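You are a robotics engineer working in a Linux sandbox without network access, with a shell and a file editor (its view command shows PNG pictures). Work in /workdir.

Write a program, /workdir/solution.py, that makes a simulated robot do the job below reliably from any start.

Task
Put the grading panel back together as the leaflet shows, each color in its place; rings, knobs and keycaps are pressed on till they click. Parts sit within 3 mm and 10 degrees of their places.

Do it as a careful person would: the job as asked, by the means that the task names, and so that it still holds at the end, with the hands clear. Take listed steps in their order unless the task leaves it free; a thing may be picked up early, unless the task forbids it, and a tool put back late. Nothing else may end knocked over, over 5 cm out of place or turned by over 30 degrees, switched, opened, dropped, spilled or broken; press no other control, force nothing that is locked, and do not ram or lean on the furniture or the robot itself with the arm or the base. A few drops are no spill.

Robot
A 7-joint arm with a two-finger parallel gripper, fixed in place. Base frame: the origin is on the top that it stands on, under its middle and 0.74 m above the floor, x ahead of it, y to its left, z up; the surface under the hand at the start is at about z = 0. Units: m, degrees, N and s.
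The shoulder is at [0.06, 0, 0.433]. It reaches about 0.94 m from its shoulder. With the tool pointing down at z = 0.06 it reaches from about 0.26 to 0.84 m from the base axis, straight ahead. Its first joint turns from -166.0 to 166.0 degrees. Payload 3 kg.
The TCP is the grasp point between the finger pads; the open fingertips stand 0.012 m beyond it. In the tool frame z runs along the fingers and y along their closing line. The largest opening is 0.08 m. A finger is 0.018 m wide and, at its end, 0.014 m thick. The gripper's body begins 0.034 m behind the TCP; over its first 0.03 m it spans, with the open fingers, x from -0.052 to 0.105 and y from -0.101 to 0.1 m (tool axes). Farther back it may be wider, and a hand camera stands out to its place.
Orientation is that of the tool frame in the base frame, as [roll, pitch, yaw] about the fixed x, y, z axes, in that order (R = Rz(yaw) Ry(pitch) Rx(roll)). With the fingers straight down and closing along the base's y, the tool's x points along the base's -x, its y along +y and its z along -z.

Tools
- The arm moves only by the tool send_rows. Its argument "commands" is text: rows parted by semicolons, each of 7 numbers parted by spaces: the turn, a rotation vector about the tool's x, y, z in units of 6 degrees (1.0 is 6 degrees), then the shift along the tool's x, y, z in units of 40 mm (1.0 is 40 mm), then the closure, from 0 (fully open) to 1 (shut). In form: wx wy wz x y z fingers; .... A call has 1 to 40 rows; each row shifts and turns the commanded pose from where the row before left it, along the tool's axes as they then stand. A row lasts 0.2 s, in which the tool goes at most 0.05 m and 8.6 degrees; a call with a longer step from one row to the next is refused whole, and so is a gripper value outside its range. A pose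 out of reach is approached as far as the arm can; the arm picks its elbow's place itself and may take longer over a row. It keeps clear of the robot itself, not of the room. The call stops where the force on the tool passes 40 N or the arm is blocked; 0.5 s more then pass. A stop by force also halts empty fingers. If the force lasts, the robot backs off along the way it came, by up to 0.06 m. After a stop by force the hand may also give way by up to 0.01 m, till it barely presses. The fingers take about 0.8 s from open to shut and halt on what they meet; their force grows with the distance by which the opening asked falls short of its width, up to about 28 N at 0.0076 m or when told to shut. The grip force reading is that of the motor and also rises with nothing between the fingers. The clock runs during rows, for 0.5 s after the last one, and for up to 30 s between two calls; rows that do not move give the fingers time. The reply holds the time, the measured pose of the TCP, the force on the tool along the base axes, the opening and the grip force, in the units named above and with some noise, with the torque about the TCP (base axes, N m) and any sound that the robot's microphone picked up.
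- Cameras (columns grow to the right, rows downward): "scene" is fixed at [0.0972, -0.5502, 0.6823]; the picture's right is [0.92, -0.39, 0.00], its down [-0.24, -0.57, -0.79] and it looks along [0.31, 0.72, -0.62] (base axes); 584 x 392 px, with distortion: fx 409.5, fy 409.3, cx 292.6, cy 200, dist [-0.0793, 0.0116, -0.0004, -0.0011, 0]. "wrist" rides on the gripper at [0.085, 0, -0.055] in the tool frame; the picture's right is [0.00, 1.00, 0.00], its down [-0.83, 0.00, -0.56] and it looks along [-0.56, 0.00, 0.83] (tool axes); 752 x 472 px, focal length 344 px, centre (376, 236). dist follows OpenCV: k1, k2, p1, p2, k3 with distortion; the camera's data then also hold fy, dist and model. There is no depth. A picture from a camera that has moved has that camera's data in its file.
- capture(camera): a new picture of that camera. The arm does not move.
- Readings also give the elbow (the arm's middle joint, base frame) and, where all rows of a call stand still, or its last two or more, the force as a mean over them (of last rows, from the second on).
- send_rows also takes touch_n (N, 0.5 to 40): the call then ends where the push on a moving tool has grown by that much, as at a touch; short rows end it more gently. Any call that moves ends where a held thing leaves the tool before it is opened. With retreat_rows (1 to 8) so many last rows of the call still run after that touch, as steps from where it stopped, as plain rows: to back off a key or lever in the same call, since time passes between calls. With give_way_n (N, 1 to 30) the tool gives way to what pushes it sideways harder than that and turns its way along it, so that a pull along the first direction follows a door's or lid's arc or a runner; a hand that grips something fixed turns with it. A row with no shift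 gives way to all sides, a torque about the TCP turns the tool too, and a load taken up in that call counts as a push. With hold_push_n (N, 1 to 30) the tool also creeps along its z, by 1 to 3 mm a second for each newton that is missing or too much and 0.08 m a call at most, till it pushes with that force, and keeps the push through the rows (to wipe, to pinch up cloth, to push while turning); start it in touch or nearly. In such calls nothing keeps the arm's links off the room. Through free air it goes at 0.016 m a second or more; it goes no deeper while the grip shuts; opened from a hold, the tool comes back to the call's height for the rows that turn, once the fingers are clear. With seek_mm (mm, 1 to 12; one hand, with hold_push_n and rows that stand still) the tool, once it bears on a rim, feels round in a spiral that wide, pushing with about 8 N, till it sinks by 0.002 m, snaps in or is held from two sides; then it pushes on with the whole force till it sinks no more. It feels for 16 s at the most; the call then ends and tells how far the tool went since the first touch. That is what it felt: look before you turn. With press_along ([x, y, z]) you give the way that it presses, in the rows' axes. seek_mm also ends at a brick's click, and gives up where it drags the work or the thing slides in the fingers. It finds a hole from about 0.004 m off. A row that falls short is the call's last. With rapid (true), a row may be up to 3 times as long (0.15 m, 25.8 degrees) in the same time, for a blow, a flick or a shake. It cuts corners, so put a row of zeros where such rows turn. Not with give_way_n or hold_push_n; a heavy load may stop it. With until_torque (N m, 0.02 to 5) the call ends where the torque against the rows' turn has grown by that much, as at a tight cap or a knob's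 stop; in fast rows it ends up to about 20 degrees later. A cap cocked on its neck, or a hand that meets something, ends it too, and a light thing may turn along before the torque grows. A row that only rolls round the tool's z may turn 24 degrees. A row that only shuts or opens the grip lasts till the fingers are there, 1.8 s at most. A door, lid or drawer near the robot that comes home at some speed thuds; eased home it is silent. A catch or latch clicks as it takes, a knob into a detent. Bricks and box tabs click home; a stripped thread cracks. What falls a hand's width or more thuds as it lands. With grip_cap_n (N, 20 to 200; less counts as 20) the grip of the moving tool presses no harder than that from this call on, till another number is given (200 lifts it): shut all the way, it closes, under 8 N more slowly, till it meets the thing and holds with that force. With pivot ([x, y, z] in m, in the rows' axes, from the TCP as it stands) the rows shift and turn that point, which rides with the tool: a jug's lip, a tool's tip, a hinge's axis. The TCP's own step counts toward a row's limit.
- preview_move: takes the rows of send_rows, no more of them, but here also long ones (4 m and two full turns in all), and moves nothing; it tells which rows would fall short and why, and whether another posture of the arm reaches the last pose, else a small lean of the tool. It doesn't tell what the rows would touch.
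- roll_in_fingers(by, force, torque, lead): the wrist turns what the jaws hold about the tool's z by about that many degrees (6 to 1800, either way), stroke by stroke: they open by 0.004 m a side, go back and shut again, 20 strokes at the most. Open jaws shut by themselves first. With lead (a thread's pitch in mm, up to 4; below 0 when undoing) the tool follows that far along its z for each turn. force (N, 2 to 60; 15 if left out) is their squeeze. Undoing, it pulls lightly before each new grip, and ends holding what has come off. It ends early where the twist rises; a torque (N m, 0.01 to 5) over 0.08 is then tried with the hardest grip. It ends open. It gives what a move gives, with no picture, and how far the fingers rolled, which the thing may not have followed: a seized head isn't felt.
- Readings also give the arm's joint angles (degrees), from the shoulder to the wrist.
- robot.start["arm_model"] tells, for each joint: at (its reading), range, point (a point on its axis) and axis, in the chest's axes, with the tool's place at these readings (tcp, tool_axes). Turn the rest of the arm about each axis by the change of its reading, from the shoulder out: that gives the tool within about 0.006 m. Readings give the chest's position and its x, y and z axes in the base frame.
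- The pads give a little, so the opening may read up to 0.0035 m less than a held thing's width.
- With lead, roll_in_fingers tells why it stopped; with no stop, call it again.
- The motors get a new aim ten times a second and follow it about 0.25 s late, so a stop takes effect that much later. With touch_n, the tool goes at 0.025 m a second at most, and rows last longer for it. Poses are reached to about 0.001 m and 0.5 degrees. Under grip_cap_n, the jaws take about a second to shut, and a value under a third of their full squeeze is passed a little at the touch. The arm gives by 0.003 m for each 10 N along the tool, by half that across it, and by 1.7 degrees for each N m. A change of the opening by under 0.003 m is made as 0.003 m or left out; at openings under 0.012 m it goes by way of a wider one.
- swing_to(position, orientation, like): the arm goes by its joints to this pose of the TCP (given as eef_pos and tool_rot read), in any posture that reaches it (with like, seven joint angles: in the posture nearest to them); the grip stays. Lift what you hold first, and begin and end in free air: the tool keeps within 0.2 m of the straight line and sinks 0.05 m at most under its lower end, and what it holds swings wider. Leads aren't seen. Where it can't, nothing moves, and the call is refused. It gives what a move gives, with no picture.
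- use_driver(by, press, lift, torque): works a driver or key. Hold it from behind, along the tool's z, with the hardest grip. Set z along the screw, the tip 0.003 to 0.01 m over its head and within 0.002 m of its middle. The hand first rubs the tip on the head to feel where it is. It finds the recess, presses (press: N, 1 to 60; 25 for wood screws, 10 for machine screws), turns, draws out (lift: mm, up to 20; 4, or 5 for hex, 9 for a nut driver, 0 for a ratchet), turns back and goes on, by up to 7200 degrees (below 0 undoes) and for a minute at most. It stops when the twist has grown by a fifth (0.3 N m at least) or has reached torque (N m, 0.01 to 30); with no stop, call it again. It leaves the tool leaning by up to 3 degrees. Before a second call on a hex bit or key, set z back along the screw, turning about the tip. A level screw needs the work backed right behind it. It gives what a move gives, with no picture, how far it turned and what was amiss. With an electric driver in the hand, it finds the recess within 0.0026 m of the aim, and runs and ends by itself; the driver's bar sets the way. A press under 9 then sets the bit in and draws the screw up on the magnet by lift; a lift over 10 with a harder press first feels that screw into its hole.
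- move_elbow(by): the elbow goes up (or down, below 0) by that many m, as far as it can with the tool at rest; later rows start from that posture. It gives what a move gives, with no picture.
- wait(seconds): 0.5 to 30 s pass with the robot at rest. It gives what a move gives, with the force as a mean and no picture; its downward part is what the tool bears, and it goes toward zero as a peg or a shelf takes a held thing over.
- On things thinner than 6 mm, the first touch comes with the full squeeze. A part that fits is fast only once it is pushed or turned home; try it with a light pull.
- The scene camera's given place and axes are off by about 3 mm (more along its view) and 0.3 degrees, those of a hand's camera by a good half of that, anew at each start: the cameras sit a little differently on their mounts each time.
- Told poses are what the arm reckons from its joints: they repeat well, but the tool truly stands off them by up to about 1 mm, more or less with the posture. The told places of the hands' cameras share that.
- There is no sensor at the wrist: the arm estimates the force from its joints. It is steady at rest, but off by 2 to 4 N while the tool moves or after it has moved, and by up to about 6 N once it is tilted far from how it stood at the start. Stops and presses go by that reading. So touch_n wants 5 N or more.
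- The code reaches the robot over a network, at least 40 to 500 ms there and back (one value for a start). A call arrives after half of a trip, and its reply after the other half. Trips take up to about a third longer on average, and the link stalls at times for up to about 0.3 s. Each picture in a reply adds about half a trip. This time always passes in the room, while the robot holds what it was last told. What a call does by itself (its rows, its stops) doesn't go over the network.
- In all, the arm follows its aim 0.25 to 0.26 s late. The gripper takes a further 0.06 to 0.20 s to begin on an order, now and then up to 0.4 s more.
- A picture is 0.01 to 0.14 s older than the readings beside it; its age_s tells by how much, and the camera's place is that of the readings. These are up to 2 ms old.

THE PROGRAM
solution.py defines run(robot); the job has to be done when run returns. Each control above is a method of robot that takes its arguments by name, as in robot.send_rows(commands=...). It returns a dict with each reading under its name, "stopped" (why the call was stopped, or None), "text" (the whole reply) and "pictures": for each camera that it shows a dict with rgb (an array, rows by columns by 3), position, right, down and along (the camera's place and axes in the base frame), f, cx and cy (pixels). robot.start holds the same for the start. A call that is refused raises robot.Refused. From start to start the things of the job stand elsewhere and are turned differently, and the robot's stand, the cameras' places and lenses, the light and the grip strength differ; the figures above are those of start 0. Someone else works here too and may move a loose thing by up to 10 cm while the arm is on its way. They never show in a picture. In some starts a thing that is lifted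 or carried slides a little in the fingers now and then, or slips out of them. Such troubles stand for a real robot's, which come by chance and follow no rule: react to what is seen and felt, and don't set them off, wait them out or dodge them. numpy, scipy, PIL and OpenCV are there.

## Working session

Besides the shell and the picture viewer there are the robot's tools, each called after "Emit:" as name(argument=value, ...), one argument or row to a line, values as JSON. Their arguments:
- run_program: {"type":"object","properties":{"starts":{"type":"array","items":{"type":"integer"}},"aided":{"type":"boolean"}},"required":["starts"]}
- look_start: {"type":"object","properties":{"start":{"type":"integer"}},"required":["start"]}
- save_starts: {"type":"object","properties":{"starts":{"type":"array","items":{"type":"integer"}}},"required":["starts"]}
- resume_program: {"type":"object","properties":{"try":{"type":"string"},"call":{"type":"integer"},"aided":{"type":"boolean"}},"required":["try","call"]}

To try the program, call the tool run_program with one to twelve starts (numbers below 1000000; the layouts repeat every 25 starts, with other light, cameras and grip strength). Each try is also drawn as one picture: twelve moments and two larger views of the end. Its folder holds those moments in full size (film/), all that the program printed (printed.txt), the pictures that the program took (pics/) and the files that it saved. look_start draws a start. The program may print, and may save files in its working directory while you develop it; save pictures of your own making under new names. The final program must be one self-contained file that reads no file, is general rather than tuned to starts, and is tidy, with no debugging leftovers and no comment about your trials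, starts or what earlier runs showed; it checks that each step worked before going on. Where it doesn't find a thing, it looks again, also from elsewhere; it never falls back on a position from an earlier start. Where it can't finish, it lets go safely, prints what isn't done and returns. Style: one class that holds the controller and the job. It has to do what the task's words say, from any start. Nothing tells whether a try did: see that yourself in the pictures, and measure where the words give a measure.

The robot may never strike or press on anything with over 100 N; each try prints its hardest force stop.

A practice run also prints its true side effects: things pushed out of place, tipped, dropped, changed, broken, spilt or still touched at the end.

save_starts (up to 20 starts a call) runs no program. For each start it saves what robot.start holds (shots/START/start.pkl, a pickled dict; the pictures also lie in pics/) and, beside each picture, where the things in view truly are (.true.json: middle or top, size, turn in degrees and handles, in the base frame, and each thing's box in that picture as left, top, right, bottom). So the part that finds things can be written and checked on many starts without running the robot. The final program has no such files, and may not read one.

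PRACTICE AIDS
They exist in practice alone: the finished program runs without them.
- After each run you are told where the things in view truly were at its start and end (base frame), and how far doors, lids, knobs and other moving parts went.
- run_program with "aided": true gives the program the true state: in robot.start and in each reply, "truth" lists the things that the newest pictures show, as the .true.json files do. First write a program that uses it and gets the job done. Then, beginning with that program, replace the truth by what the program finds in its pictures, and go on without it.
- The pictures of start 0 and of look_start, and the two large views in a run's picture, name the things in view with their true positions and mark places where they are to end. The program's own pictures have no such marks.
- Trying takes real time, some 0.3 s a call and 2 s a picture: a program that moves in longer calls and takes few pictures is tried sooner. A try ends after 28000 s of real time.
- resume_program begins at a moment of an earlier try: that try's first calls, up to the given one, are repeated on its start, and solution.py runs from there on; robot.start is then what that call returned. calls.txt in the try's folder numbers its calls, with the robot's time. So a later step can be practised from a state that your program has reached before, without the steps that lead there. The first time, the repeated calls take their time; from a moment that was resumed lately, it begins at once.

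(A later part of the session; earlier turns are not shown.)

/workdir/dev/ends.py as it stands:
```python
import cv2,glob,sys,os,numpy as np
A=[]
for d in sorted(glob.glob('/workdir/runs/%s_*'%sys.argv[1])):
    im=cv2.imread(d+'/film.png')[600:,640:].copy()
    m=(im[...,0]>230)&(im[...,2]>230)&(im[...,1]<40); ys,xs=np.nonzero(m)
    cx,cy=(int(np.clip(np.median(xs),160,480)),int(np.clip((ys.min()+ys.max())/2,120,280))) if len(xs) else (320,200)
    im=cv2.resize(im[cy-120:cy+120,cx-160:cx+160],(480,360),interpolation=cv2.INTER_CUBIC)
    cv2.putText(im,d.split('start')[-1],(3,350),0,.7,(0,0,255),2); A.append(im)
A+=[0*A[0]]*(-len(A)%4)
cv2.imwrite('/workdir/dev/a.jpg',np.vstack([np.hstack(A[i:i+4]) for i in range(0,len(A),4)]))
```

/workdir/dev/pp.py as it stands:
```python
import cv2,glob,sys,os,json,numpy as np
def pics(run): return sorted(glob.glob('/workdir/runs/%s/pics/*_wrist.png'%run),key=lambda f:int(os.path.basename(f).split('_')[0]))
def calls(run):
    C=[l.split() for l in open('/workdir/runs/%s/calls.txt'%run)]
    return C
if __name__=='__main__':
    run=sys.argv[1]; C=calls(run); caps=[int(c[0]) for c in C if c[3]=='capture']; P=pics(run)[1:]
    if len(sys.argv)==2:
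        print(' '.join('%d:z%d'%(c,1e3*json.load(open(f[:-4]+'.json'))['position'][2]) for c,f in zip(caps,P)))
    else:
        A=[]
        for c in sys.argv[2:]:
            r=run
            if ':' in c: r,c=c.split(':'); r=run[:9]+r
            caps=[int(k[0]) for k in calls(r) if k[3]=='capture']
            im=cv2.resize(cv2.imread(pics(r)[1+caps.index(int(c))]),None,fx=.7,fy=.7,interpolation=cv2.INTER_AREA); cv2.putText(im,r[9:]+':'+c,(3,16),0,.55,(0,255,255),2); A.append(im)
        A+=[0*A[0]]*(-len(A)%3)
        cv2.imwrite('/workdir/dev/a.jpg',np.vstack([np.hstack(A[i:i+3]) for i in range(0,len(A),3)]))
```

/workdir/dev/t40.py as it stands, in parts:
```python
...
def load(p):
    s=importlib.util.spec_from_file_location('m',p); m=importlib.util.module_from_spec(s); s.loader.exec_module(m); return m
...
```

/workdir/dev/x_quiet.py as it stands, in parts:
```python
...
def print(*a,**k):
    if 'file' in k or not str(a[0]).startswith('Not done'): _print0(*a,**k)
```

View /workdir/dev/b.jpg

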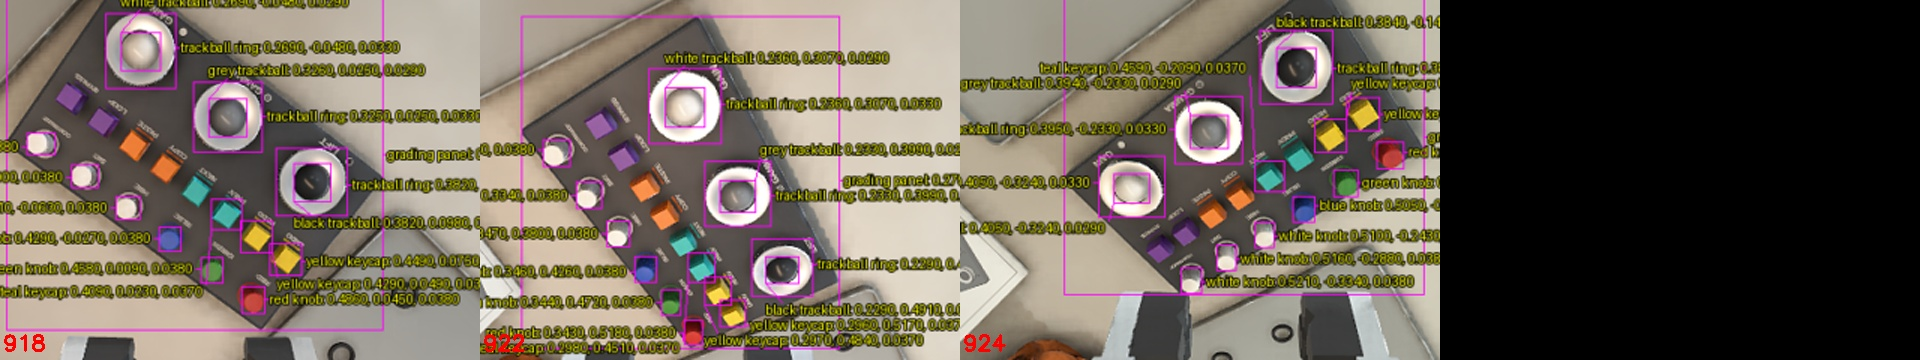

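Emit:
run_program(
  starts=[1000,1002,1004,1006,1008,1010,1012,1014,1016,1018,1020,1022],
)

```text
start 1000: the program ran to its end; ended at 715 s after 418 calls; force stops 0; side effects: none; picture: runs/063_start1000/film.png
truly, at the start (base frame, m): grading panel middle [0.342, 0.256, 0.019], turned 98.0 degrees; black trackball middle [0.295, 0.49, 0.022], turned 90.0 degrees; grey trackball middle [0.38, 0.49, 0.022], turned 90.0 degrees; white trackball middle [0.21, 0.49, 0.022], turned 90.0 degrees; trackball ring middle [0.217, 0.632, 0.011], turned -107.0 degrees; trackball ring middle [0.295, 0.59, 0.011], turned 90.0 degrees; trackball ring middle [0.38, 0.59, 0.011], turned 90.0 degrees; red knob middle [0.284, 0.019, 0.014], turned 90.0 degrees; green knob middle [0.283, -0.121, 0.014], turned 90.0 degrees; blue knob middle [0.334, -0.051, 0.014], turned 90.0 degrees; white knob middle [0.184, -0.05, 0.014], turned 90.0 degrees; white knob middle [0.234, -0.051, 0.014], turned 90.0 degrees; white knob middle [0.384, 0.019, 0.014], turned 90.0 degrees; yellow keycap middle [0.183, -0.12, 0.012], turned -99.0 degrees; yellow keycap middle [0.334, 0.019, 0.012], turned -90.0 degrees; teal keycap middle [0.234, 0.019, 0.012], turned -81.0 degrees
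truly, at the end (base frame, m): grading panel middle [0.342, 0.256, 0.019], turned 98.0 degrees; black trackball middle [0.4, 0.172, 0.029], turned 58.0 degrees; grey trackball middle [0.388, 0.262, 0.029], turned 72.0 degrees; white trackball middle [0.375, 0.353, 0.029], turned 62.0 degrees; trackball ring middle [0.387, 0.262, 0.033], turned -139.0 degrees; trackball ring middle [0.4, 0.171, 0.033], turned 90.0 degrees; trackball ring middle [0.374, 0.353, 0.033], turned 74.0 degrees; red knob middle [0.291, 0.132, 0.038], turned 120.0 degrees; green knob middle [0.284, 0.178, 0.038], turned 164.0 degrees; blue knob middle [0.278, 0.223, 0.038], turned 166.0 degrees; white knob middle [0.258, 0.36, 0.038], turned -136.0 degrees; white knob middle [0.265, 0.314, 0.038], turned 165.0 degrees; white knob middle [0.271, 0.269, 0.038], turned 150.0 degrees; yellow keycap middle [0.333, 0.171, 0.037], turned -172.0 degrees; yellow keycap middle [0.338, 0.138, 0.037], turned 9.0 degrees; teal keycap middle [0.323, 0.236, 0.037], turned 8.0 degrees

start 1002: the program ran to its end; ended at 696 s after 624 calls; force stops 1, the hardest at 40 N; side effects: none; picture: runs/063_start1002/film.png
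truly, at the start (base frame, m): grading panel middle [0.227, 0.36, 0.019], turned -160.0 degrees; black trackball middle [0.306, 0.576, 0.022], turned 91.0 degrees; grey trackball middle [0.391, 0.577, 0.022], turned 91.0 degrees; white trackball middle [0.221, 0.575, 0.022], turned 91.0 degrees; trackball ring middle [0.081, 0.599, 0.007], turned -3.0 degrees; trackball ring middle [0.305, 0.676, 0.011], turned 91.0 degrees; trackball ring middle [0.39, 0.677, 0.011], turned 91.0 degrees; red knob middle [0.283, 0.123, 0.014], turned 91.0 degrees; green knob middle [0.286, -0.017, 0.014], turned 91.0 degrees; blue knob middle [0.335, 0.054, 0.014], turned 91.0 degrees; white knob middle [0.185, 0.051, 0.014], turned 91.0 degrees; white knob middle [0.235, 0.052, 0.014], turned 91.0 degrees; white knob middle [0.383, 0.124, 0.014], turned 91.0 degrees; yellow keycap middle [0.186, -0.019, 0.012], turned -98.0 degrees; yellow keycap middle [0.333, 0.124, 0.012], turned -89.0 degrees; teal keycap middle [0.233, 0.122, 0.012], turned -80.0 degrees
truly, at the end (base frame, m): grading panel middle [0.226, 0.359, 0.019], turned -161.0 degrees; black trackball middle [0.298, 0.433, 0.029], turned 91.0 degrees; grey trackball middle [0.211, 0.403, 0.029], turned 106.0 degrees; white trackball middle [0.124, 0.373, 0.029], turned 95.0 degrees; trackball ring middle [0.211, 0.403, 0.033], turned -31.0 degrees; trackball ring middle [0.124, 0.373, 0.033], turned 120.0 degrees; trackball ring middle [0.298, 0.433, 0.033], turned 91.0 degrees; red knob middle [0.357, 0.333, 0.038], turned 106.0 degrees; green knob middle [0.314, 0.318, 0.038], turned 136.0 degrees; blue knob middle [0.27, 0.303, 0.038], turned 135.0 degrees; white knob middle [0.227, 0.288, 0.038], turned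 76.0 degrees; white knob middle [0.183, 0.273, 0.038], turned 136.0 degrees; white knob middle [0.14, 0.257, 0.038], turned 136.0 degrees; yellow keycap middle [0.342, 0.378, 0.037], turned -161.0 degrees; yellow keycap middle [0.311, 0.367, 0.037], turned -72.0 degrees; teal keycap middle [0.28, 0.356, 0.037], turned -72.0 degrees
silver ring: the part is not between the fingers

start 1004: the program ran to its end; ended at 670 s after 397 calls; force stops 0; side effects: none; picture: runs/063_start1004/film.png
truly, at the start (base frame, m): grading panel middle [0.443, -0.303, 0.019], turned -73.0 degrees; black trackball middle [0.69, -0.295, 0.022], turned 0.0 degrees; grey trackball middle [0.69, -0.38, 0.022], turned 0.0 degrees; white trackball middle [0.69, -0.21, 0.022], turned 0.0 degrees; trackball ring middle [0.784, -0.081, 0.007], turned 107.0 degrees; trackball ring middle [0.79, -0.295, 0.011], turned 0.0 degrees; trackball ring middle [0.79, -0.38, 0.011], turned 0.0 degrees; red knob middle [0.234, -0.286, 0.014], turned 3.0 degrees; green knob middle [0.094, -0.293, 0.014], turned 3.0 degrees; blue knob middle [0.166, -0.339, 0.014], turned 3.0 degrees; white knob middle [0.159, -0.189, 0.014], turned 3.0 degrees; white knob middle [0.161, -0.239, 0.014], turned 3.0 degrees; white knob middle [0.239, -0.386, 0.014], turned 3.0 degrees; yellow keycap middle [0.089, -0.193, 0.012], turned 174.0 degrees; yellow keycap middle [0.236, -0.336, 0.012], turned -177.0 degrees; teal keycap middle [0.231, -0.236, 0.012], turned -168.0 degrees
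truly, at the end (base frame, m): grading panel middle [0.444, -0.302, 0.019], turned -73.0 degrees; black trackball middle [0.373, -0.227, 0.029], turned -1.0 degrees; grey trackball middle [0.399, -0.315, 0.029], turned -16.0 degrees; white trackball middle [0.426, -0.404, 0.029], turned -29.0 degrees; trackball ring middle [0.373, -0.227, 0.033], turned 92.0 degrees; trackball ring middle [0.399, -0.315, 0.033], turned -165.0 degrees; trackball ring middle [0.426, -0.403, 0.033], turned -165.0 degrees; red knob middle [0.476, -0.172, 0.038], turned 33.0 degrees; green knob middle [0.489, -0.216, 0.038], turned 65.0 degrees; blue knob middle [0.502, -0.261, 0.038], turned 48.0 degrees; white knob middle [0.542, -0.393, 0.038], turned -27.0 degrees; white knob middle [0.528, -0.349, 0.038], turned 34.0 degrees; white knob middle [0.515, -0.305, 0.038], turned 33.0 degrees; yellow keycap middle [0.44, -0.217, 0.037], turned 16.0 degrees; yellow keycap middle [0.431, -0.185, 0.037], turned -163.0 degrees; teal keycap middle [0.459, -0.28, 0.037], turned -164.0 degrees

start 1006: the program ran to its end; ended at 570 s after 399 calls; force stops 0; side effects: none; picture: runs/063_start1006/film.png
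truly, at the start (base frame, m): grading panel middle [0.244, 0.371, 0.019], turned 176.0 degrees; black trackball middle [0.283, 0.608, 0.022], turned 73.0 degrees; grey trackball middle [0.364, 0.583, 0.022], turned 73.0 degrees; white trackball middle [0.202, 0.632, 0.022], turned 73.0 degrees; trackball ring middle [0.082, 0.682, 0.007], turned -24.0 degrees; trackball ring middle [0.312, 0.703, 0.011], turned 73.0 degrees; trackball ring middle [0.393, 0.679, 0.011], turned 73.0 degrees; red knob middle [0.285, 0.168, 0.014], turned 91.0 degrees; green knob middle [0.289, 0.029, 0.014], turned 91.0 degrees; blue knob middle [0.337, 0.1, 0.014], turned 91.0 degrees; white knob middle [0.187, 0.096, 0.014], turned 91.0 degrees; white knob middle [0.237, 0.097, 0.014], turned 91.0 degrees; white knob middle [0.385, 0.171, 0.014], turned 91.0 degrees; yellow keycap middle [0.189, 0.026, 0.012], turned -98.0 degrees; yellow keycap middle [0.335, 0.17, 0.012], turned -89.0 degrees; teal keycap middle [0.235, 0.167, 0.012], turned -80.0 degrees
truly, at the end (base frame, m): grading panel middle [0.243, 0.371, 0.019], turned 176.0 degrees; black trackball middle [0.338, 0.411, 0.029], turned 58.0 degrees; grey trackball middle [0.246, 0.416, 0.029], turned 70.0 degrees; white trackball middle [0.154, 0.422, 0.029], turned 67.0 degrees; trackball ring middle [0.155, 0.423, 0.033], turned -39.0 degrees; trackball ring middle [0.246, 0.417, 0.033], turned 105.0 degrees; trackball ring middle [0.338, 0.411, 0.033], turned 88.0 degrees; red knob middle [0.354, 0.296, 0.038], turned 107.0 degrees; green knob middle [0.308, 0.299, 0.038], turned 137.0 degrees; blue knob middle [0.262, 0.302, 0.038], turned 137.0 degrees; white knob middle [0.216, 0.305, 0.038], turned 122.0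 degrees; white knob middle [0.17, 0.308, 0.038], turned 107.0 degrees; white knob middle [0.124, 0.31, 0.038], turned 107.0 degrees; yellow keycap middle [0.357, 0.343, 0.037], turned 176.0 degrees; yellow keycap middle [0.324, 0.345, 0.037], turned -93.0 degrees; teal keycap middle [0.292, 0.347, 0.037], turned 86.0 degrees

start 1008: the program ran to its end; ended at 724 s after 417 calls; force stops 0; side effects: none; picture: runs/063_start1008/film.png
truly, at the start (base frame, m): grading panel middle [0.227, 0.386, 0.019], turned 171.0 degrees; black trackball middle [0.293, 0.597, 0.022], turned 92.0 degrees; grey trackball middle [0.378, 0.6, 0.022], turned 92.0 degrees; white trackball middle [0.208, 0.595, 0.022], turned 92.0 degrees; trackball ring middle [0.187, 0.703, 0.011], turned 92.0 degrees; trackball ring middle [0.29, 0.697, 0.011], turned 92.0 degrees; trackball ring middle [0.375, 0.7, 0.011], turned 92.0 degrees; red knob middle [0.284, 0.135, 0.014], turned 93.0 degrees; green knob middle [0.291, -0.005, 0.014], turned 93.0 degrees; blue knob middle [0.337, 0.067, 0.014], turned 93.0 degrees; white knob middle [0.188, 0.06, 0.014], turned 93.0 degrees; white knob middle [0.238, 0.062, 0.014], turned 93.0 degrees; white knob middle [0.384, 0.14, 0.014], turned 93.0 degrees; yellow keycap middle [0.191, -0.01, 0.012], turned -96.0 degrees; yellow keycap middle [0.334, 0.137, 0.012], turned -87.0 degrees; teal keycap middle [0.234, 0.132, 0.012], turned -78.0 degrees
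truly, at the end (base frame, m): grading panel middle [0.227, 0.386, 0.019], turned 171.0 degrees; black trackball middle [0.324, 0.418, 0.029], turned 77.0 degrees; grey trackball middle [0.234, 0.432, 0.029], turned 111.0 degrees; white trackball middle [0.142, 0.446, 0.029], turned 92.0 degrees; trackball ring middle [0.143, 0.445, 0.033], turned 151.0 degrees; trackball ring middle [0.233, 0.432, 0.033], turned 92.0 degrees; trackball ring middle [0.324, 0.418, 0.033], turned -28.0 degrees; red knob middle [0.33, 0.302, 0.038], turned 93.0 degrees; green knob middle [0.285, 0.308, 0.038], turned 142.0 degrees; blue knob middle [0.239, 0.315, 0.038], turned 138.0 degrees; white knob middle [0.194, 0.322, 0.038], turned 49.0 degrees; white knob middle [0.148, 0.329, 0.038], turned 123.0 degrees; white knob middle [0.103, 0.336, 0.038], turned 153.0 degrees; yellow keycap middle [0.338, 0.348, 0.037], turned 172.0 degrees; yellow keycap middle [0.305, 0.353, 0.037], turned -99.0 degrees; teal keycap middle [0.272, 0.358, 0.037], turned 81.0 degrees

start 1010: the program ran to its end; ended at 579 s after 384 calls; force stops 0; side effects: none; picture: runs/063_start1010/film.png
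truly, at the start (base frame, m): grading panel middle [0.401, -0.276, 0.019], turned 179.0 degrees; black trackball middle [0.639, -0.294, 0.022], turned -2.0 degrees; grey trackball middle [0.636, -0.378, 0.022], turned -2.0 degrees; white trackball middle [0.642, -0.209, 0.022], turned -2.0 degrees; trackball ring middle [0.665, -0.048, 0.007], turned -6.0 degrees; trackball ring middle [0.739, -0.297, 0.011], turned -2.0 degrees; trackball ring middle [0.736, -0.382, 0.011], turned -2.0 degrees; red knob middle [0.175, -0.295, 0.014], turned 0.0 degrees; green knob middle [0.035, -0.295, 0.014], turned 0.0 degrees; blue knob middle [0.105, -0.345, 0.014], turned 0.0 degrees; white knob middle [0.105, -0.195, 0.014], turned 0.0 degrees; white knob middle [0.105, -0.245, 0.014], turned 0.0 degrees; white knob middle [0.175, -0.395, 0.014], turned 0.0 degrees; yellow keycap middle [0.035, -0.195, 0.012], turned 171.0 degrees; yellow keycap middle [0.175, -0.345, 0.012], turned 180.0 degrees; teal keycap middle [0.175, -0.245, 0.012], turned -171.0 degrees
truly, at the end (base frame, m): grading panel middle [0.401, -0.275, 0.019], turned 179.0 degrees; black trackball middle [0.493, -0.231, 0.029], turned -2.0 degrees; grey trackball middle [0.401, -0.229, 0.029], turned -1.0 degrees; white trackball middle [0.309, -0.227, 0.029], turned -22.0 degrees; trackball ring middle [0.309, -0.228, 0.033], turned -61.0 degrees; trackball ring middle [0.401, -0.229, 0.033], turned 14.0 degrees; trackball ring middle [0.493, -0.23, 0.033], turned -123.0 degrees; red knob middle [0.515, -0.345, 0.038], turned 42.0 degrees; green knob middle [0.469, -0.344, 0.038], turned 45.0 degrees; blue knob middle [0.423, -0.344, 0.038], turned 45.0 degrees; white knob middle [0.377, -0.343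, 0.038], turned 0.0 degrees; white knob middle [0.331, -0.342, 0.038], turned 30.0 degrees; white knob middle [0.285, -0.342, 0.038], turned 15.0 degrees; yellow keycap middle [0.516, -0.298, 0.037], turned -91.0 degrees; yellow keycap middle [0.483, -0.297, 0.037], turned 180.0 degrees; teal keycap middle [0.45, -0.297, 0.037], turned -91.0 degrees

start 1012: the program ran to its end; ended at 616 s after 396 calls; force stops 0; side effects: none; picture: runs/063_start1012/film.png
truly, at the start (base frame, m): grading panel middle [0.356, -0.011, 0.019], turned 149.0 degrees; black trackball middle [0.551, 0.121, 0.022], turned 45.0 degrees; grey trackball middle [0.611, 0.062, 0.022], turned 45.0 degrees; white trackball middle [0.49, 0.181, 0.022], turned 45.0 degrees; trackball ring middle [0.469, 0.325, 0.007], turned 48.0 degrees; trackball ring middle [0.621, 0.193, 0.011], turned 45.0 degrees; trackball ring middle [0.682, 0.133, 0.011], turned 45.0 degrees; red knob middle [0.242, -0.183, 0.014], turned 41.0 degrees; green knob middle [0.137, -0.275, 0.014], turned 41.0 degrees; blue knob middle [0.222, -0.267, 0.014], turned 41.0 degrees; white knob middle [0.123, -0.154, 0.014], turned 41.0 degrees; white knob middle [0.156, -0.192, 0.014], turned 41.0 degrees; white knob middle [0.308, -0.258, 0.014], turned 41.0 degrees; yellow keycap middle [0.071, -0.2, 0.012], turned -148.0 degrees; yellow keycap middle [0.275, -0.221, 0.012], turned -139.0 degrees; teal keycap middle [0.209, -0.145, 0.012], turned -130.0 degrees
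truly, at the end (base frame, m): grading panel middle [0.357, -0.009, 0.019], turned 148.0 degrees; black trackball middle [0.459, -0.018, 0.029], turned 23.0 degrees; grey trackball middle [0.381, 0.03, 0.029], turned 45.0 degrees; white trackball middle [0.302, 0.079, 0.029], turned 34.0 degrees; trackball ring middle [0.302, 0.079, 0.033], turned 1.0 degrees; trackball ring middle [0.381, 0.03, 0.033], turned 45.0 degrees; trackball ring middle [0.459, -0.018, 0.033], turned 45.0 degrees; red knob middle [0.419, -0.127, 0.038], turned 86.0 degrees; green knob middle [0.38, -0.103, 0.038], turned 101.0 degrees; blue knob middle [0.341, -0.079, 0.038], turned 86.0 degrees; white knob middle [0.301, -0.055, 0.038], turned 102.0 degrees; white knob middle [0.262, -0.031, 0.038], turned 55.0 degrees; white knob middle [0.223, -0.007, 0.038], turned 115.0 degrees; yellow keycap middle [0.444, -0.087, 0.037], turned -122.0 degrees; yellow keycap middle [0.416, -0.07, 0.037], turned -122.0 degrees; teal keycap middle [0.388, -0.052, 0.037], turned -122.0 degrees

start 1014: the program ran to its end; ended at 698 s after 392 calls; force stops 0; side effects: none; picture: runs/063_start1014/film.png
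truly, at the start (base frame, m): grading panel middle [0.294, 0.406, 0.019], turned 159.0 degrees; black trackball middle [0.295, 0.64, 0.022], turned 90.0 degrees; grey trackball middle [0.38, 0.64, 0.022], turned 90.0 degrees; white trackball middle [0.21, 0.64, 0.022], turned 90.0 degrees; trackball ring middle [0.097, 0.694, 0.007], turned -20.0 degrees; trackball ring middle [0.295, 0.74, 0.011], turned 90.0 degrees; trackball ring middle [0.38, 0.74, 0.011], turned 90.0 degrees; red knob middle [0.292, 0.194, 0.014], turned 88.0 degrees; green knob middle [0.286, 0.054, 0.014], turned 88.0 degrees; blue knob middle [0.339, 0.122, 0.014], turned 88.0 degrees; white knob middle [0.189, 0.128, 0.014], turned 88.0 degrees; white knob middle [0.239, 0.126, 0.014], turned 88.0 degrees; white knob middle [0.392, 0.19, 0.014], turned 88.0 degrees; yellow keycap middle [0.186, 0.058, 0.012], turned -101.0 degrees; yellow keycap middle [0.342, 0.192, 0.012], turned -92.0 degrees; teal keycap middle [0.242, 0.196, 0.012], turned -83.0 degrees
truly, at the end (base frame, m): grading panel middle [0.293, 0.405, 0.019], turned 159.0 degrees; black trackball middle [0.396, 0.414, 0.029], turned 61.0 degrees; grey trackball middle [0.31, 0.448, 0.029], turned 90.0 degrees; white trackball middle [0.224, 0.481, 0.029], turned 91.0 degrees; trackball ring middle [0.224, 0.481, 0.033], turned -53.0 degrees; trackball ring middle [0.31, 0.447, 0.033], turned -30.0 degrees; trackball ring middle [0.395, 0.414, 0.033], turned -75.0 degrees; red knob middle [0.376, 0.3, 0.038], turned 73.0 degrees; green knob middle [0.333, 0.316, 0.038], turned 102.0 degrees; blue knob middle [0.29, 0.333, 0.038], turned 119.0 degrees; white knob middle [0.247, 0.349, 0.038], turned -153.0 degrees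; white knob middle [0.161, 0.383, 0.038], turned 147.0 degrees; white knob middle [0.204, 0.366, 0.038], turned 134.0 degrees; yellow keycap middle [0.393, 0.343, 0.037], turned 159.0 degrees; yellow keycap middle [0.362, 0.355, 0.037], turned -111.0 degrees; teal keycap middle [0.332, 0.367, 0.037], turned 69.0 degrees

start 1016: the program ran to its end; ended at 565 s after 373 calls; force stops 0; side effects: none; picture: runs/063_start1016/film.png
truly, at the start (base frame, m): grading panel middle [0.468, 0.16, 0.019], turned -35.0 degrees; black trackball middle [0.681, 0.283, 0.022], turned 42.0 degrees; grey trackball middle [0.738, 0.22, 0.022], turned 42.0 degrees; white trackball middle [0.624, 0.346, 0.022], turned 42.0 degrees; trackball ring middle [0.698, 0.413, 0.011], turned 42.0 degrees; trackball ring middle [0.755, 0.35, 0.011], turned 42.0 degrees; trackball ring middle [0.812, 0.287, 0.011], turned 42.0 degrees; red knob middle [0.395, -0.034, 0.014], turned 43.0 degrees; green knob middle [0.292, -0.129, 0.014], turned 43.0 degrees; blue knob middle [0.377, -0.118, 0.014], turned 43.0 degrees; white knob middle [0.275, -0.008, 0.014], turned 43.0 degrees; white knob middle [0.309, -0.045, 0.014], turned 43.0 degrees; white knob middle [0.463, -0.107, 0.014], turned 43.0 degrees; yellow keycap middle [0.224, -0.055, 0.012], turned -146.0 degrees; yellow keycap middle [0.429, -0.071, 0.012], turned -137.0 degrees; teal keycap middle [0.361, 0.003, 0.012], turned -128.0 degrees
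truly, at the end (base frame, m): grading panel middle [0.466, 0.158, 0.019], turned -35.0 degrees; black trackball middle [0.364, 0.174, 0.029], turned 46.0 degrees; grey trackball middle [0.44, 0.121, 0.029], turned 42.0 degrees; white trackball middle [0.515, 0.068, 0.029], turned 24.0 degrees; trackball ring middle [0.364, 0.174, 0.033], turned 104.0 degrees; trackball ring middle [0.439, 0.121, 0.033], turned -78.0 degrees; trackball ring middle [0.514, 0.068, 0.033], turned -108.0 degrees; red knob middle [0.41, 0.28, 0.038], turned 104.0 degrees; green knob middle [0.448, 0.254, 0.038], turned 87.0 degrees; blue knob middle [0.486, 0.227, 0.038], turned 73.0 degrees; white knob middle [0.599, 0.148, 0.038], turned 74.0 degrees; white knob middle [0.561, 0.174, 0.038], turned 73.0 degrees; white knob middle [0.523, 0.201, 0.038], turned 73.0 degrees; yellow keycap middle [0.41, 0.223, 0.037], turned -35.0 degrees; yellow keycap middle [0.383, 0.242, 0.037], turned -126.0 degrees; teal keycap middle [0.464, 0.185, 0.037], turned -125.0 degrees

start 1018: the program ran to its end; ended at 636 s after 447 calls; force stops 0; side effects: none; picture: runs/063_start1018/film.png
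truly, at the start (base frame, m): grading panel middle [0.363, -0.003, 0.019], turned -128.0 degrees; black trackball middle [0.555, 0.138, 0.022], turned 45.0 degrees; grey trackball middle [0.615, 0.078, 0.022], turned 45.0 degrees; white trackball middle [0.495, 0.198, 0.022], turned 45.0 degrees; trackball ring middle [0.626, 0.208, 0.011], turned 45.0 degrees; trackball ring middle [0.686, 0.148, 0.011], turned 45.0 degrees; red knob middle [0.227, -0.185, 0.014], turned 44.0 degrees; green knob middle [0.126, -0.282, 0.014], turned 44.0 degrees; blue knob middle [0.211, -0.27, 0.014], turned 44.0 degrees; white knob middle [0.107, -0.161, 0.014], turned 44.0 degrees; white knob middle [0.142, -0.197, 0.014], turned 44.0 degrees; white knob middle [0.296, -0.258, 0.014], turned 44.0 degrees; yellow keycap middle [0.057, -0.21, 0.012], turned -145.0 degrees; yellow keycap middle [0.261, -0.221, 0.012], turned -136.0 degrees; teal keycap middle [0.192, -0.149, 0.012], turned -127.0 degrees; teal keycap middle [0.245, -0.306, 0.012], turned -145.0 degrees
truly, at the end (base frame, m): grading panel middle [0.361, -0.003, 0.019], turned -128.0 degrees; black trackball middle [0.383, 0.098, 0.029], turned 52.0 degrees; grey trackball middle [0.325, 0.026, 0.029], turned 29.0 degrees; white trackball middle [0.268, -0.046, 0.029], turned -3.0 degrees; trackball ring middle [0.268, -0.046, 0.033], turned 76.0 degrees; trackball ring middle [0.325, 0.026, 0.033], turned 45.0 degrees; trackball ring middle [0.382, 0.098, 0.033], turned 45.0 degrees; red knob middle [0.486, 0.045, 0.038], turned 103.0 degrees; green knob middle [0.457, 0.009, 0.038], turned 131.0 degrees; blue knob middle [0.429, -0.027, 0.038], turned 103.0 degrees; white knob middle [0.4, -0.063, 0.038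], turned 132.0 degrees; white knob middle [0.372, -0.099, 0.038], turned 87.0 degrees; white knob middle [0.343, -0.135, 0.038], turned 58.0 degrees; yellow keycap middle [0.449, 0.075, 0.037], turned -38.0 degrees; yellow keycap middle [0.429, 0.049, 0.037], turned -39.0 degrees; teal keycap middle [0.408, 0.023, 0.037], turned 141.0 degrees
purple keycap: the part is no longer where it was seen

start 1020: the program ran to its end; ended at 762 s after 438 calls; force stops 0; side effects: none; picture: runs/063_start1020/film.png
truly, at the start (base frame, m): grading panel middle [0.218, 0.321, 0.019], turned -165.0 degrees; black trackball middle [0.308, 0.536, 0.022], turned 90.0 degrees; grey trackball middle [0.393, 0.535, 0.022], turned 90.0 degrees; trackball ring middle [0.019, 0.614, 0.007], turned -51.0 degrees; trackball ring middle [0.309, 0.636, 0.011], turned 90.0 degrees; trackball ring middle [0.394, 0.635, 0.011], turned 90.0 degrees; red knob middle [0.288, 0.124, 0.014], turned 90.0 degrees; green knob middle [0.289, -0.016, 0.014], turned 90.0 degrees; blue knob middle [0.338, 0.054, 0.014], turned 90.0 degrees; white knob middle [0.238, 0.053, 0.014], turned 90.0 degrees; white knob middle [0.388, 0.124, 0.014], turned 90.0 degrees; yellow keycap middle [0.189, -0.017, 0.012], turned -99.0 degrees; yellow keycap middle [0.338, 0.124, 0.012], turned -90.0 degrees; teal keycap middle [0.238, 0.123, 0.012], turned -81.0 degrees; teal keycap middle [0.388, 0.054, 0.012], turned -99.0 degrees; orange keycap middle [0.239, -0.017, 0.012], turned -90.0 degrees
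truly, at the end (base frame, m): grading panel middle [0.214, 0.333, 0.019], turned -165.0 degrees; black trackball middle [0.29, 0.402, 0.029], turned 84.0 degrees; grey trackball middle [0.201, 0.378, 0.029], turned 105.0 degrees; white trackball middle [0.113, 0.353, 0.029], turned 91.0 degrees; trackball ring middle [0.113, 0.353, 0.033], turned -82.0 degrees; trackball ring middle [0.202, 0.377, 0.033], turned 120.0 degrees; trackball ring middle [0.29, 0.402, 0.033], turned 90.0 degrees; red knob middle [0.343, 0.298, 0.038], turned 106.0 degrees; green knob middle [0.299, 0.286, 0.038], turned 68.0 degrees; blue knob middle [0.254, 0.274, 0.038], turned 135.0 degrees; white knob middle [0.21, 0.261, 0.038], turned 16.0 degrees; white knob middle [0.166, 0.249, 0.038], turned 107.0 degrees; white knob middle [0.121, 0.237, 0.038], turned 166.0 degrees; yellow keycap middle [0.331, 0.344, 0.037], turned -75.0 degrees; yellow keycap middle [0.299, 0.335, 0.037], turned -74.0 degrees; teal keycap middle [0.267, 0.326, 0.037], turned -74.0 degrees
green knob: the part is no longer where it was seen

start 1022: the program ran to its end; ended at 731 s after 474 calls; force stops 0; side effects: none; picture: runs/063_start1022/film.png
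truly, at the start (base frame, m): grading panel middle [0.279, 0.401, 0.019], turned -88.0 degrees; black trackball middle [0.295, 0.64, 0.022], turned 90.0 degrees; grey trackball middle [0.38, 0.64, 0.022], turned 90.0 degrees; white trackball middle [0.21, 0.64, 0.022], turned 90.0 degrees; trackball ring middle [0.09, 0.678, 0.007], turned 24.0 degrees; trackball ring middle [0.295, 0.74, 0.011], turned 90.0 degrees; trackball ring middle [0.38, 0.74, 0.011], turned 90.0 degrees; red knob middle [0.29, 0.179, 0.014], turned 86.0 degrees; green knob middle [0.282, 0.039, 0.014], turned 86.0 degrees; blue knob middle [0.336, 0.106, 0.014], turned 86.0 degrees; white knob middle [0.186, 0.115, 0.014], turned 86.0 degrees; white knob middle [0.236, 0.112, 0.014], turned 86.0 degrees; white knob middle [0.39, 0.172, 0.014], turned 86.0 degrees; yellow keycap middle [0.182, 0.045, 0.012], turned -103.0 degrees; yellow keycap middle [0.34, 0.176, 0.012], turned -94.0 degrees; teal keycap middle [0.24, 0.182, 0.012], turned -85.0 degrees
truly, at the end (base frame, m): grading panel middle [0.279, 0.401, 0.019], turned -88.0 degrees; black trackball middle [0.23, 0.491, 0.029], turned 88.0 degrees; grey trackball middle [0.233, 0.398, 0.029], turned 80.0 degrees; white trackball middle [0.236, 0.307, 0.029], turned 75.0 degrees; trackball ring middle [0.236, 0.307, 0.033], turned -15.0 degrees; trackball ring middle [0.233, 0.399, 0.033], turned -45.0 degrees; trackball ring middle [0.23, 0.491, 0.033], turned -45.0 degrees; red knob middle [0.343, 0.518, 0.038], turned 101.0 degrees; green knob middle [0.345, 0.472, 0.038], turned 131.0 degrees; blue knob middle [0.346, 0.426, 0.038], turned 130.0 degrees; white knob middle [0.348, 0.38, 0.038], turned 130.0 degrees;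 white knob middle [0.349, 0.334, 0.038], turned 105.0 degrees; white knob middle [0.351, 0.288, 0.038], turned 104.0 degrees; yellow keycap middle [0.296, 0.517, 0.037], turned -88.0 degrees; yellow keycap middle [0.297, 0.484, 0.037], turned 2.0 degrees; teal keycap middle [0.298, 0.451, 0.037], turned -178.0 degrees
teal keycap: the part slipped out of the fingers
```

```bash
cd /workdir; python3 dev/ends.py 063; cp dev/a.jpg dev/b.jpg; python3 - <<'E'
import sys; sys.path.insert(0,'dev')
import pp,json,numpy as np
for run in ['063_start1002']:
    C=pp.calls(run); caps=[int(c[0]) for c in C if c[3]=='capture']; P=pp.pics(run)[1:]
    print(run,' '.join('%d:(%d,%d,%d)'%(c,*(1e3*np.array(json.load(open(f[:-4]+'.json'))['position']))) for c,f in list(zip(caps,P))))
    print([int(c[0]) for c in C if c[3]=='swing_to'])
    print(''.join(c[3][0] if c[3]!='swing_to' else 'W' for c in C))
E
grep -iv "send_rows$\|capture$\|preview_move$\|swing_to$" runs/063_start1002/calls.txt | head
```

```text
063_start1002 4:(267,246,393) 8:(141,385,261) 11:(190,278,260) 14:(305,308,260) 17:(295,426,260) 20:(217,281,393) 22:(83,320,393) 24:(238,263,425) 26:(84,316,425) 29:(346,139,425) 31:(320,189,392) 35:(265,503,142) 37:(265,503,82) 42:(257,362,147) 47:(256,361,160) 51:(351,505,142) 53:(350,505,83) 58:(191,323,147) 64:(190,323,159) 68:(199,495,142) 70:(199,494,82) 76:(106,292,147) 82:(105,292,160) 86:(106,517,136) 88:(105,516,76) 93:(76,400,393) 96:(160,305,393) 98:(195,414,384) 100:(279,234,393) 102:(158,302,426) 104:(297,212,426) 106:(371,65,425) 108:(357,318,385) 110:(359,120,393) 112:(464,162,384) 114:(362,-97,425) 116:(273,-236,425) 118:(126,-310,425) 121:(382,-15,393) 123:(495,-21,384) 125:(344,-150,393) 127:(254,-255,392) 129:(127,-313,392) 131:(445,-203,385) 133:(323,-346,384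) 135:(152,-425,385) 293:(260,638,151) 295:(255,627,93) 301:(111,312,170) 311:(11,506,135) 313:(10,504,75) 319:(190,322,152) 328:(350,607,134) 330:(349,604,76) 335:(257,362,152) 344:(254,31,135) 346:(254,34,76) 352:(229,231,155) 363:(228,-14,152) 365:(216,-15,93) 371:(271,274,173) 380:(211,82,135) 382:(211,82,75) 387:(298,275,155) 398:(334,95,151) 400:(323,90,93) 406:(125,198,173) 416:(197,44,159) 418:(178,38,103) 425:(160,231,181) 436:(207,57,165) 438:(167,47,121) 444:(303,114,163) 452:(211,83,135) 454:(211,84,74) 460:(185,215,156) 469:(301,67,133) 471:(301,66,73) 477:(169,318,154) 488:(195,117,157) 490:(175,113,101) 496:(235,341,179) 505:(251,124,134) 507:(249,123,74) 513:(232,340,154) 524:(218,-19,163) 526:(175,-14,121) 533:(391,25,159) 541:(304,42,132) 543:(303,45,73) 548:(264,350,153) 558:(228,54,149) 560:(215,53,91) 565:(145,242,170) 575:(166,125,162) 582:(125,303,185) 590:(256,-26,134) 592:(254,-29,73) 598:(106,296,152) 608:(216,-15,164) 610:(190,-17,109) 616:(189,325,185)
[2, 5, 19, 21, 23, 25, 27, 28, 30, 92, 94, 97, 99, 101, 103, 105, 107, 109, 111, 113, 115, 117, 119, 120, 122, 124, 126, 128, 130, 132, 134, 624]
sWscWpscpscpscpscsWcWcWcWcWWcWcppscscsspscsssscppscscsspscssssscppscscssspscssssscppscscsssWcWscWcWcWcWcWcWcWcWcWcWcWcWWcWcWcWcWcWcWcWcppppppppppppppppppppppppppppppppppppppppppppppppppppppppppppppppppppppppppppppppppppppppppppppppppppppppppppppppppppppppppppppppppppppppppppppppppppppppppppscscssppscssssssppscscssspscsssssppscscsspscsssssppscscssspscsssssspppscscssppscsssssppscscsspscsssssspppscscssppscssssspppscscsssppscsssssspppscscssppscssssppscscssspscsssssppscscssspscsssssspppscscssppscsssssppscscssspscsssssspppscscsssppscssssppscscsspscssssssppscscsspscssssspppscsssppscssssppscscssspscssssspppscscssppscsssssssW
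```

View /workdir/dev/b.jpg

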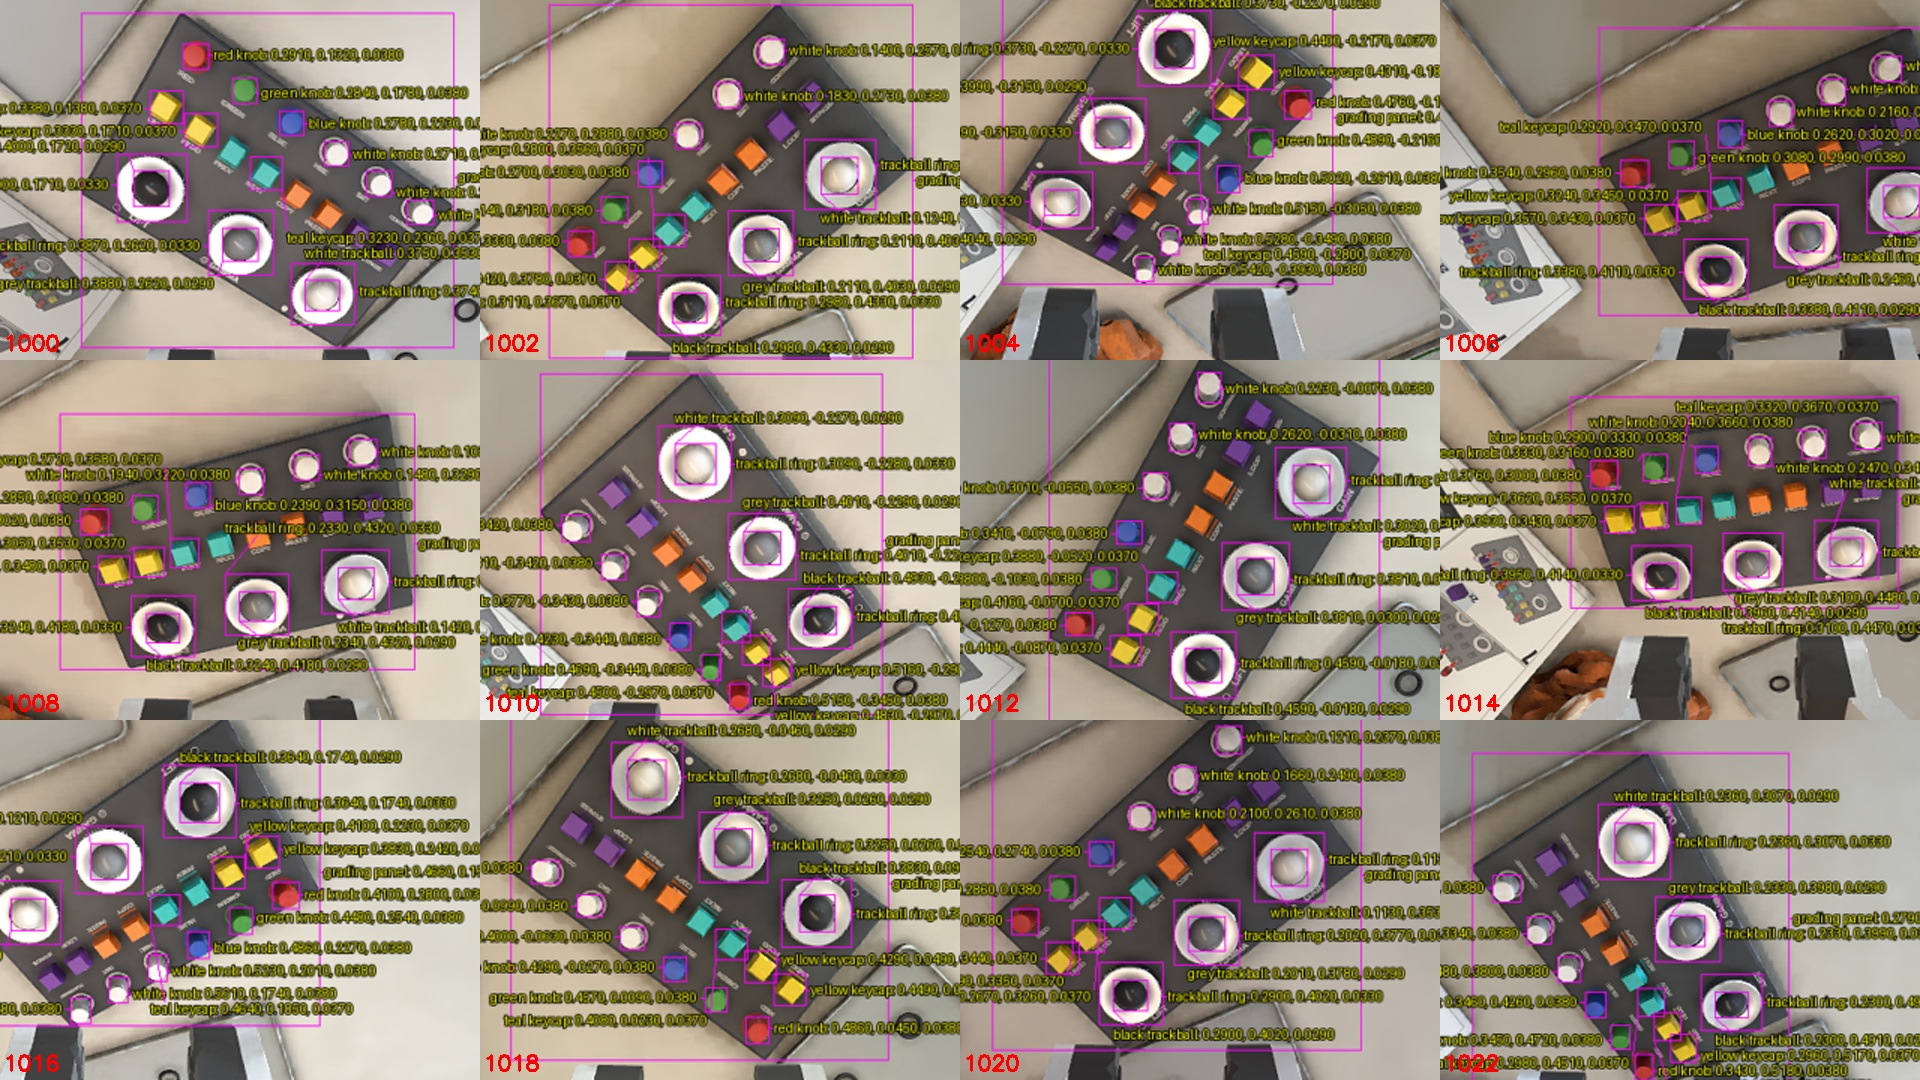

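```bash
cd /workdir; python3 dev/pp.py 063_start1002 86 88 93 98 293 295 301 311 313; sed -n '84,95p;289,312p' runs/063_start1002/calls.txt | tr '\n' ';'
```

```text
84 116.8 s preview_move;85 119.4 s send_rows;86 119.5 s capture;87 123.7 s send_rows;88 123.8 s capture;89 124.8 s send_rows;90 126.0 s send_rows;91 128.0 s send_rows;92 129.7 s swing_to;93 129.8 s capture;94 132.0 s swing_to;95 133.3 s send_rows;289 207.3 s preview_move;290 207.4 s preview_move;291 207.4 s preview_move;292 216.4 s send_rows;293 216.5 s capture;294 220.8 s send_rows;295 220.9 s capture;296 222.7 s send_rows;297 224.0 s send_rows;298 224.8 s preview_move;299 224.9 s preview_move;300 227.7 s send_rows;301 227.7 s capture;302 228.9 s send_rows;303 229.9 s send_rows;304 232.5 s send_rows;305 233.6 s send_rows;306 234.6 s send_rows;307 235.8 s send_rows;308 236.4 s preview_move;309 237.1 s preview_move;310 239.7 s send_rows;311 239.8 s capture;312 244.0 s send_rows;
```

View /workdir/dev/a.jpg

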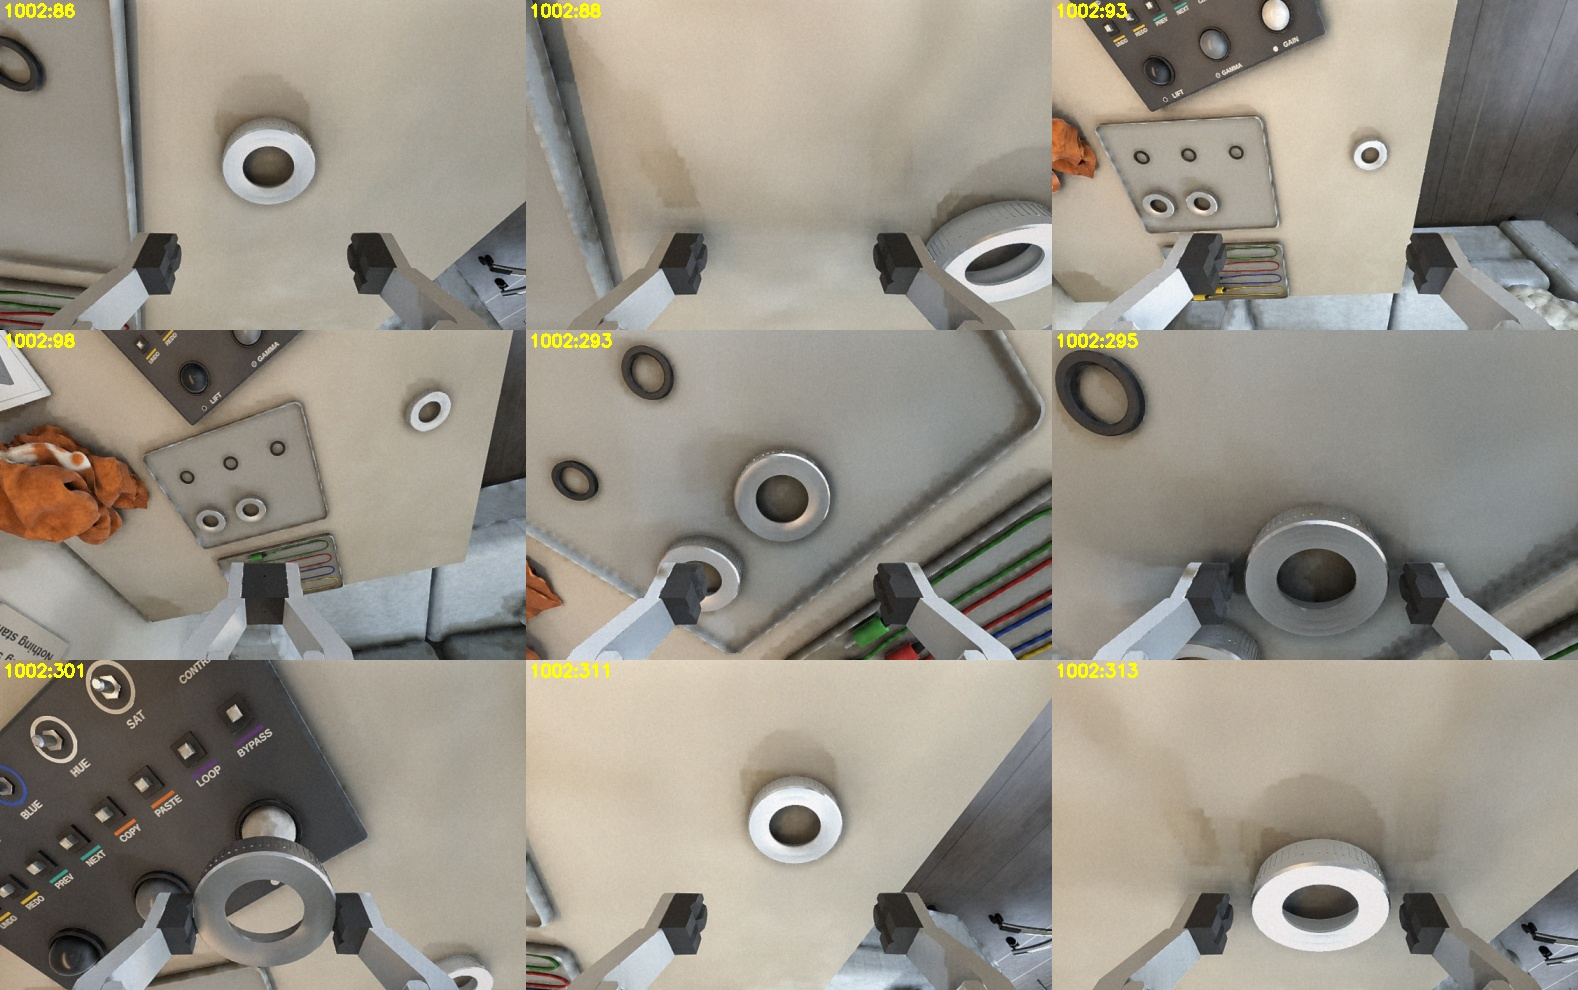

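```bash
cd /workdir; cat > solution.py <<'E'
def run(robot):
    print({k:v for k,v in robot.start.items() if k not in ('pictures','truth','arm_model','text')})
E
ls runs/063_start1002; python3 - <<'E'
import numpy as np
C=[l.split() for l in open('/workdir/runs/063_start1002/calls.txt')]
# lengths of the runs of send_rows between captures, with their durations
t=[float(c[1]) for c in C]; out=[];cur=[]
for i,c in enumerate(C):
    if c[3]=='send_rows': cur.append('%.1f'%(t[i]-t[i-1]))
    else:
        if len(cur)>3: print(i-len(cur)+1,' '.join(cur))
        cur=[]
E
```

```text
calls.txt
film
film.png
pics
printed.txt
solution.py
43 1.1 3.2 1.0 1.1
59 1.1 1.0 3.2 1.0 1.2
77 1.1 1.0 3.2 1.5 1.2
302 1.2 1.0 2.6 1.1 1.0 1.2
320 1.1 2.2 2.5 1.6 1.2
336 1.1 2.4 2.5 2.0 1.1
353 1.1 1.0 2.6 7.1 1.5 1.2
372 1.9 3.4 6.2 1.4 1.2
388 1.1 1.0 3.6 6.9 1.5 1.3
407 1.0 2.6 2.6 1.0 1.1
426 1.1 1.0 2.8 2.6 1.5 1.2
445 1.5 3.2 0.9 1.2
461 1.1 2.7 8.1 0.9 1.2
478 1.1 0.9 2.4 2.6 1.0 1.1
497 1.1 2.7 2.3 1.5 1.3
514 1.1 1.0 2.4 2.8 1.0 1.2
534 1.3 3.1 1.0 1.1
549 1.1 1.0 2.8 5.3 0.9 1.2
566 1.1 2.4 2.6 1.4 1.2
583 1.1 2.5 1.4 1.2
599 1.1 0.9 2.7 1.5 1.2
617 1.1 1.0 2.3 3.0 1.0 1.1 2.0
```

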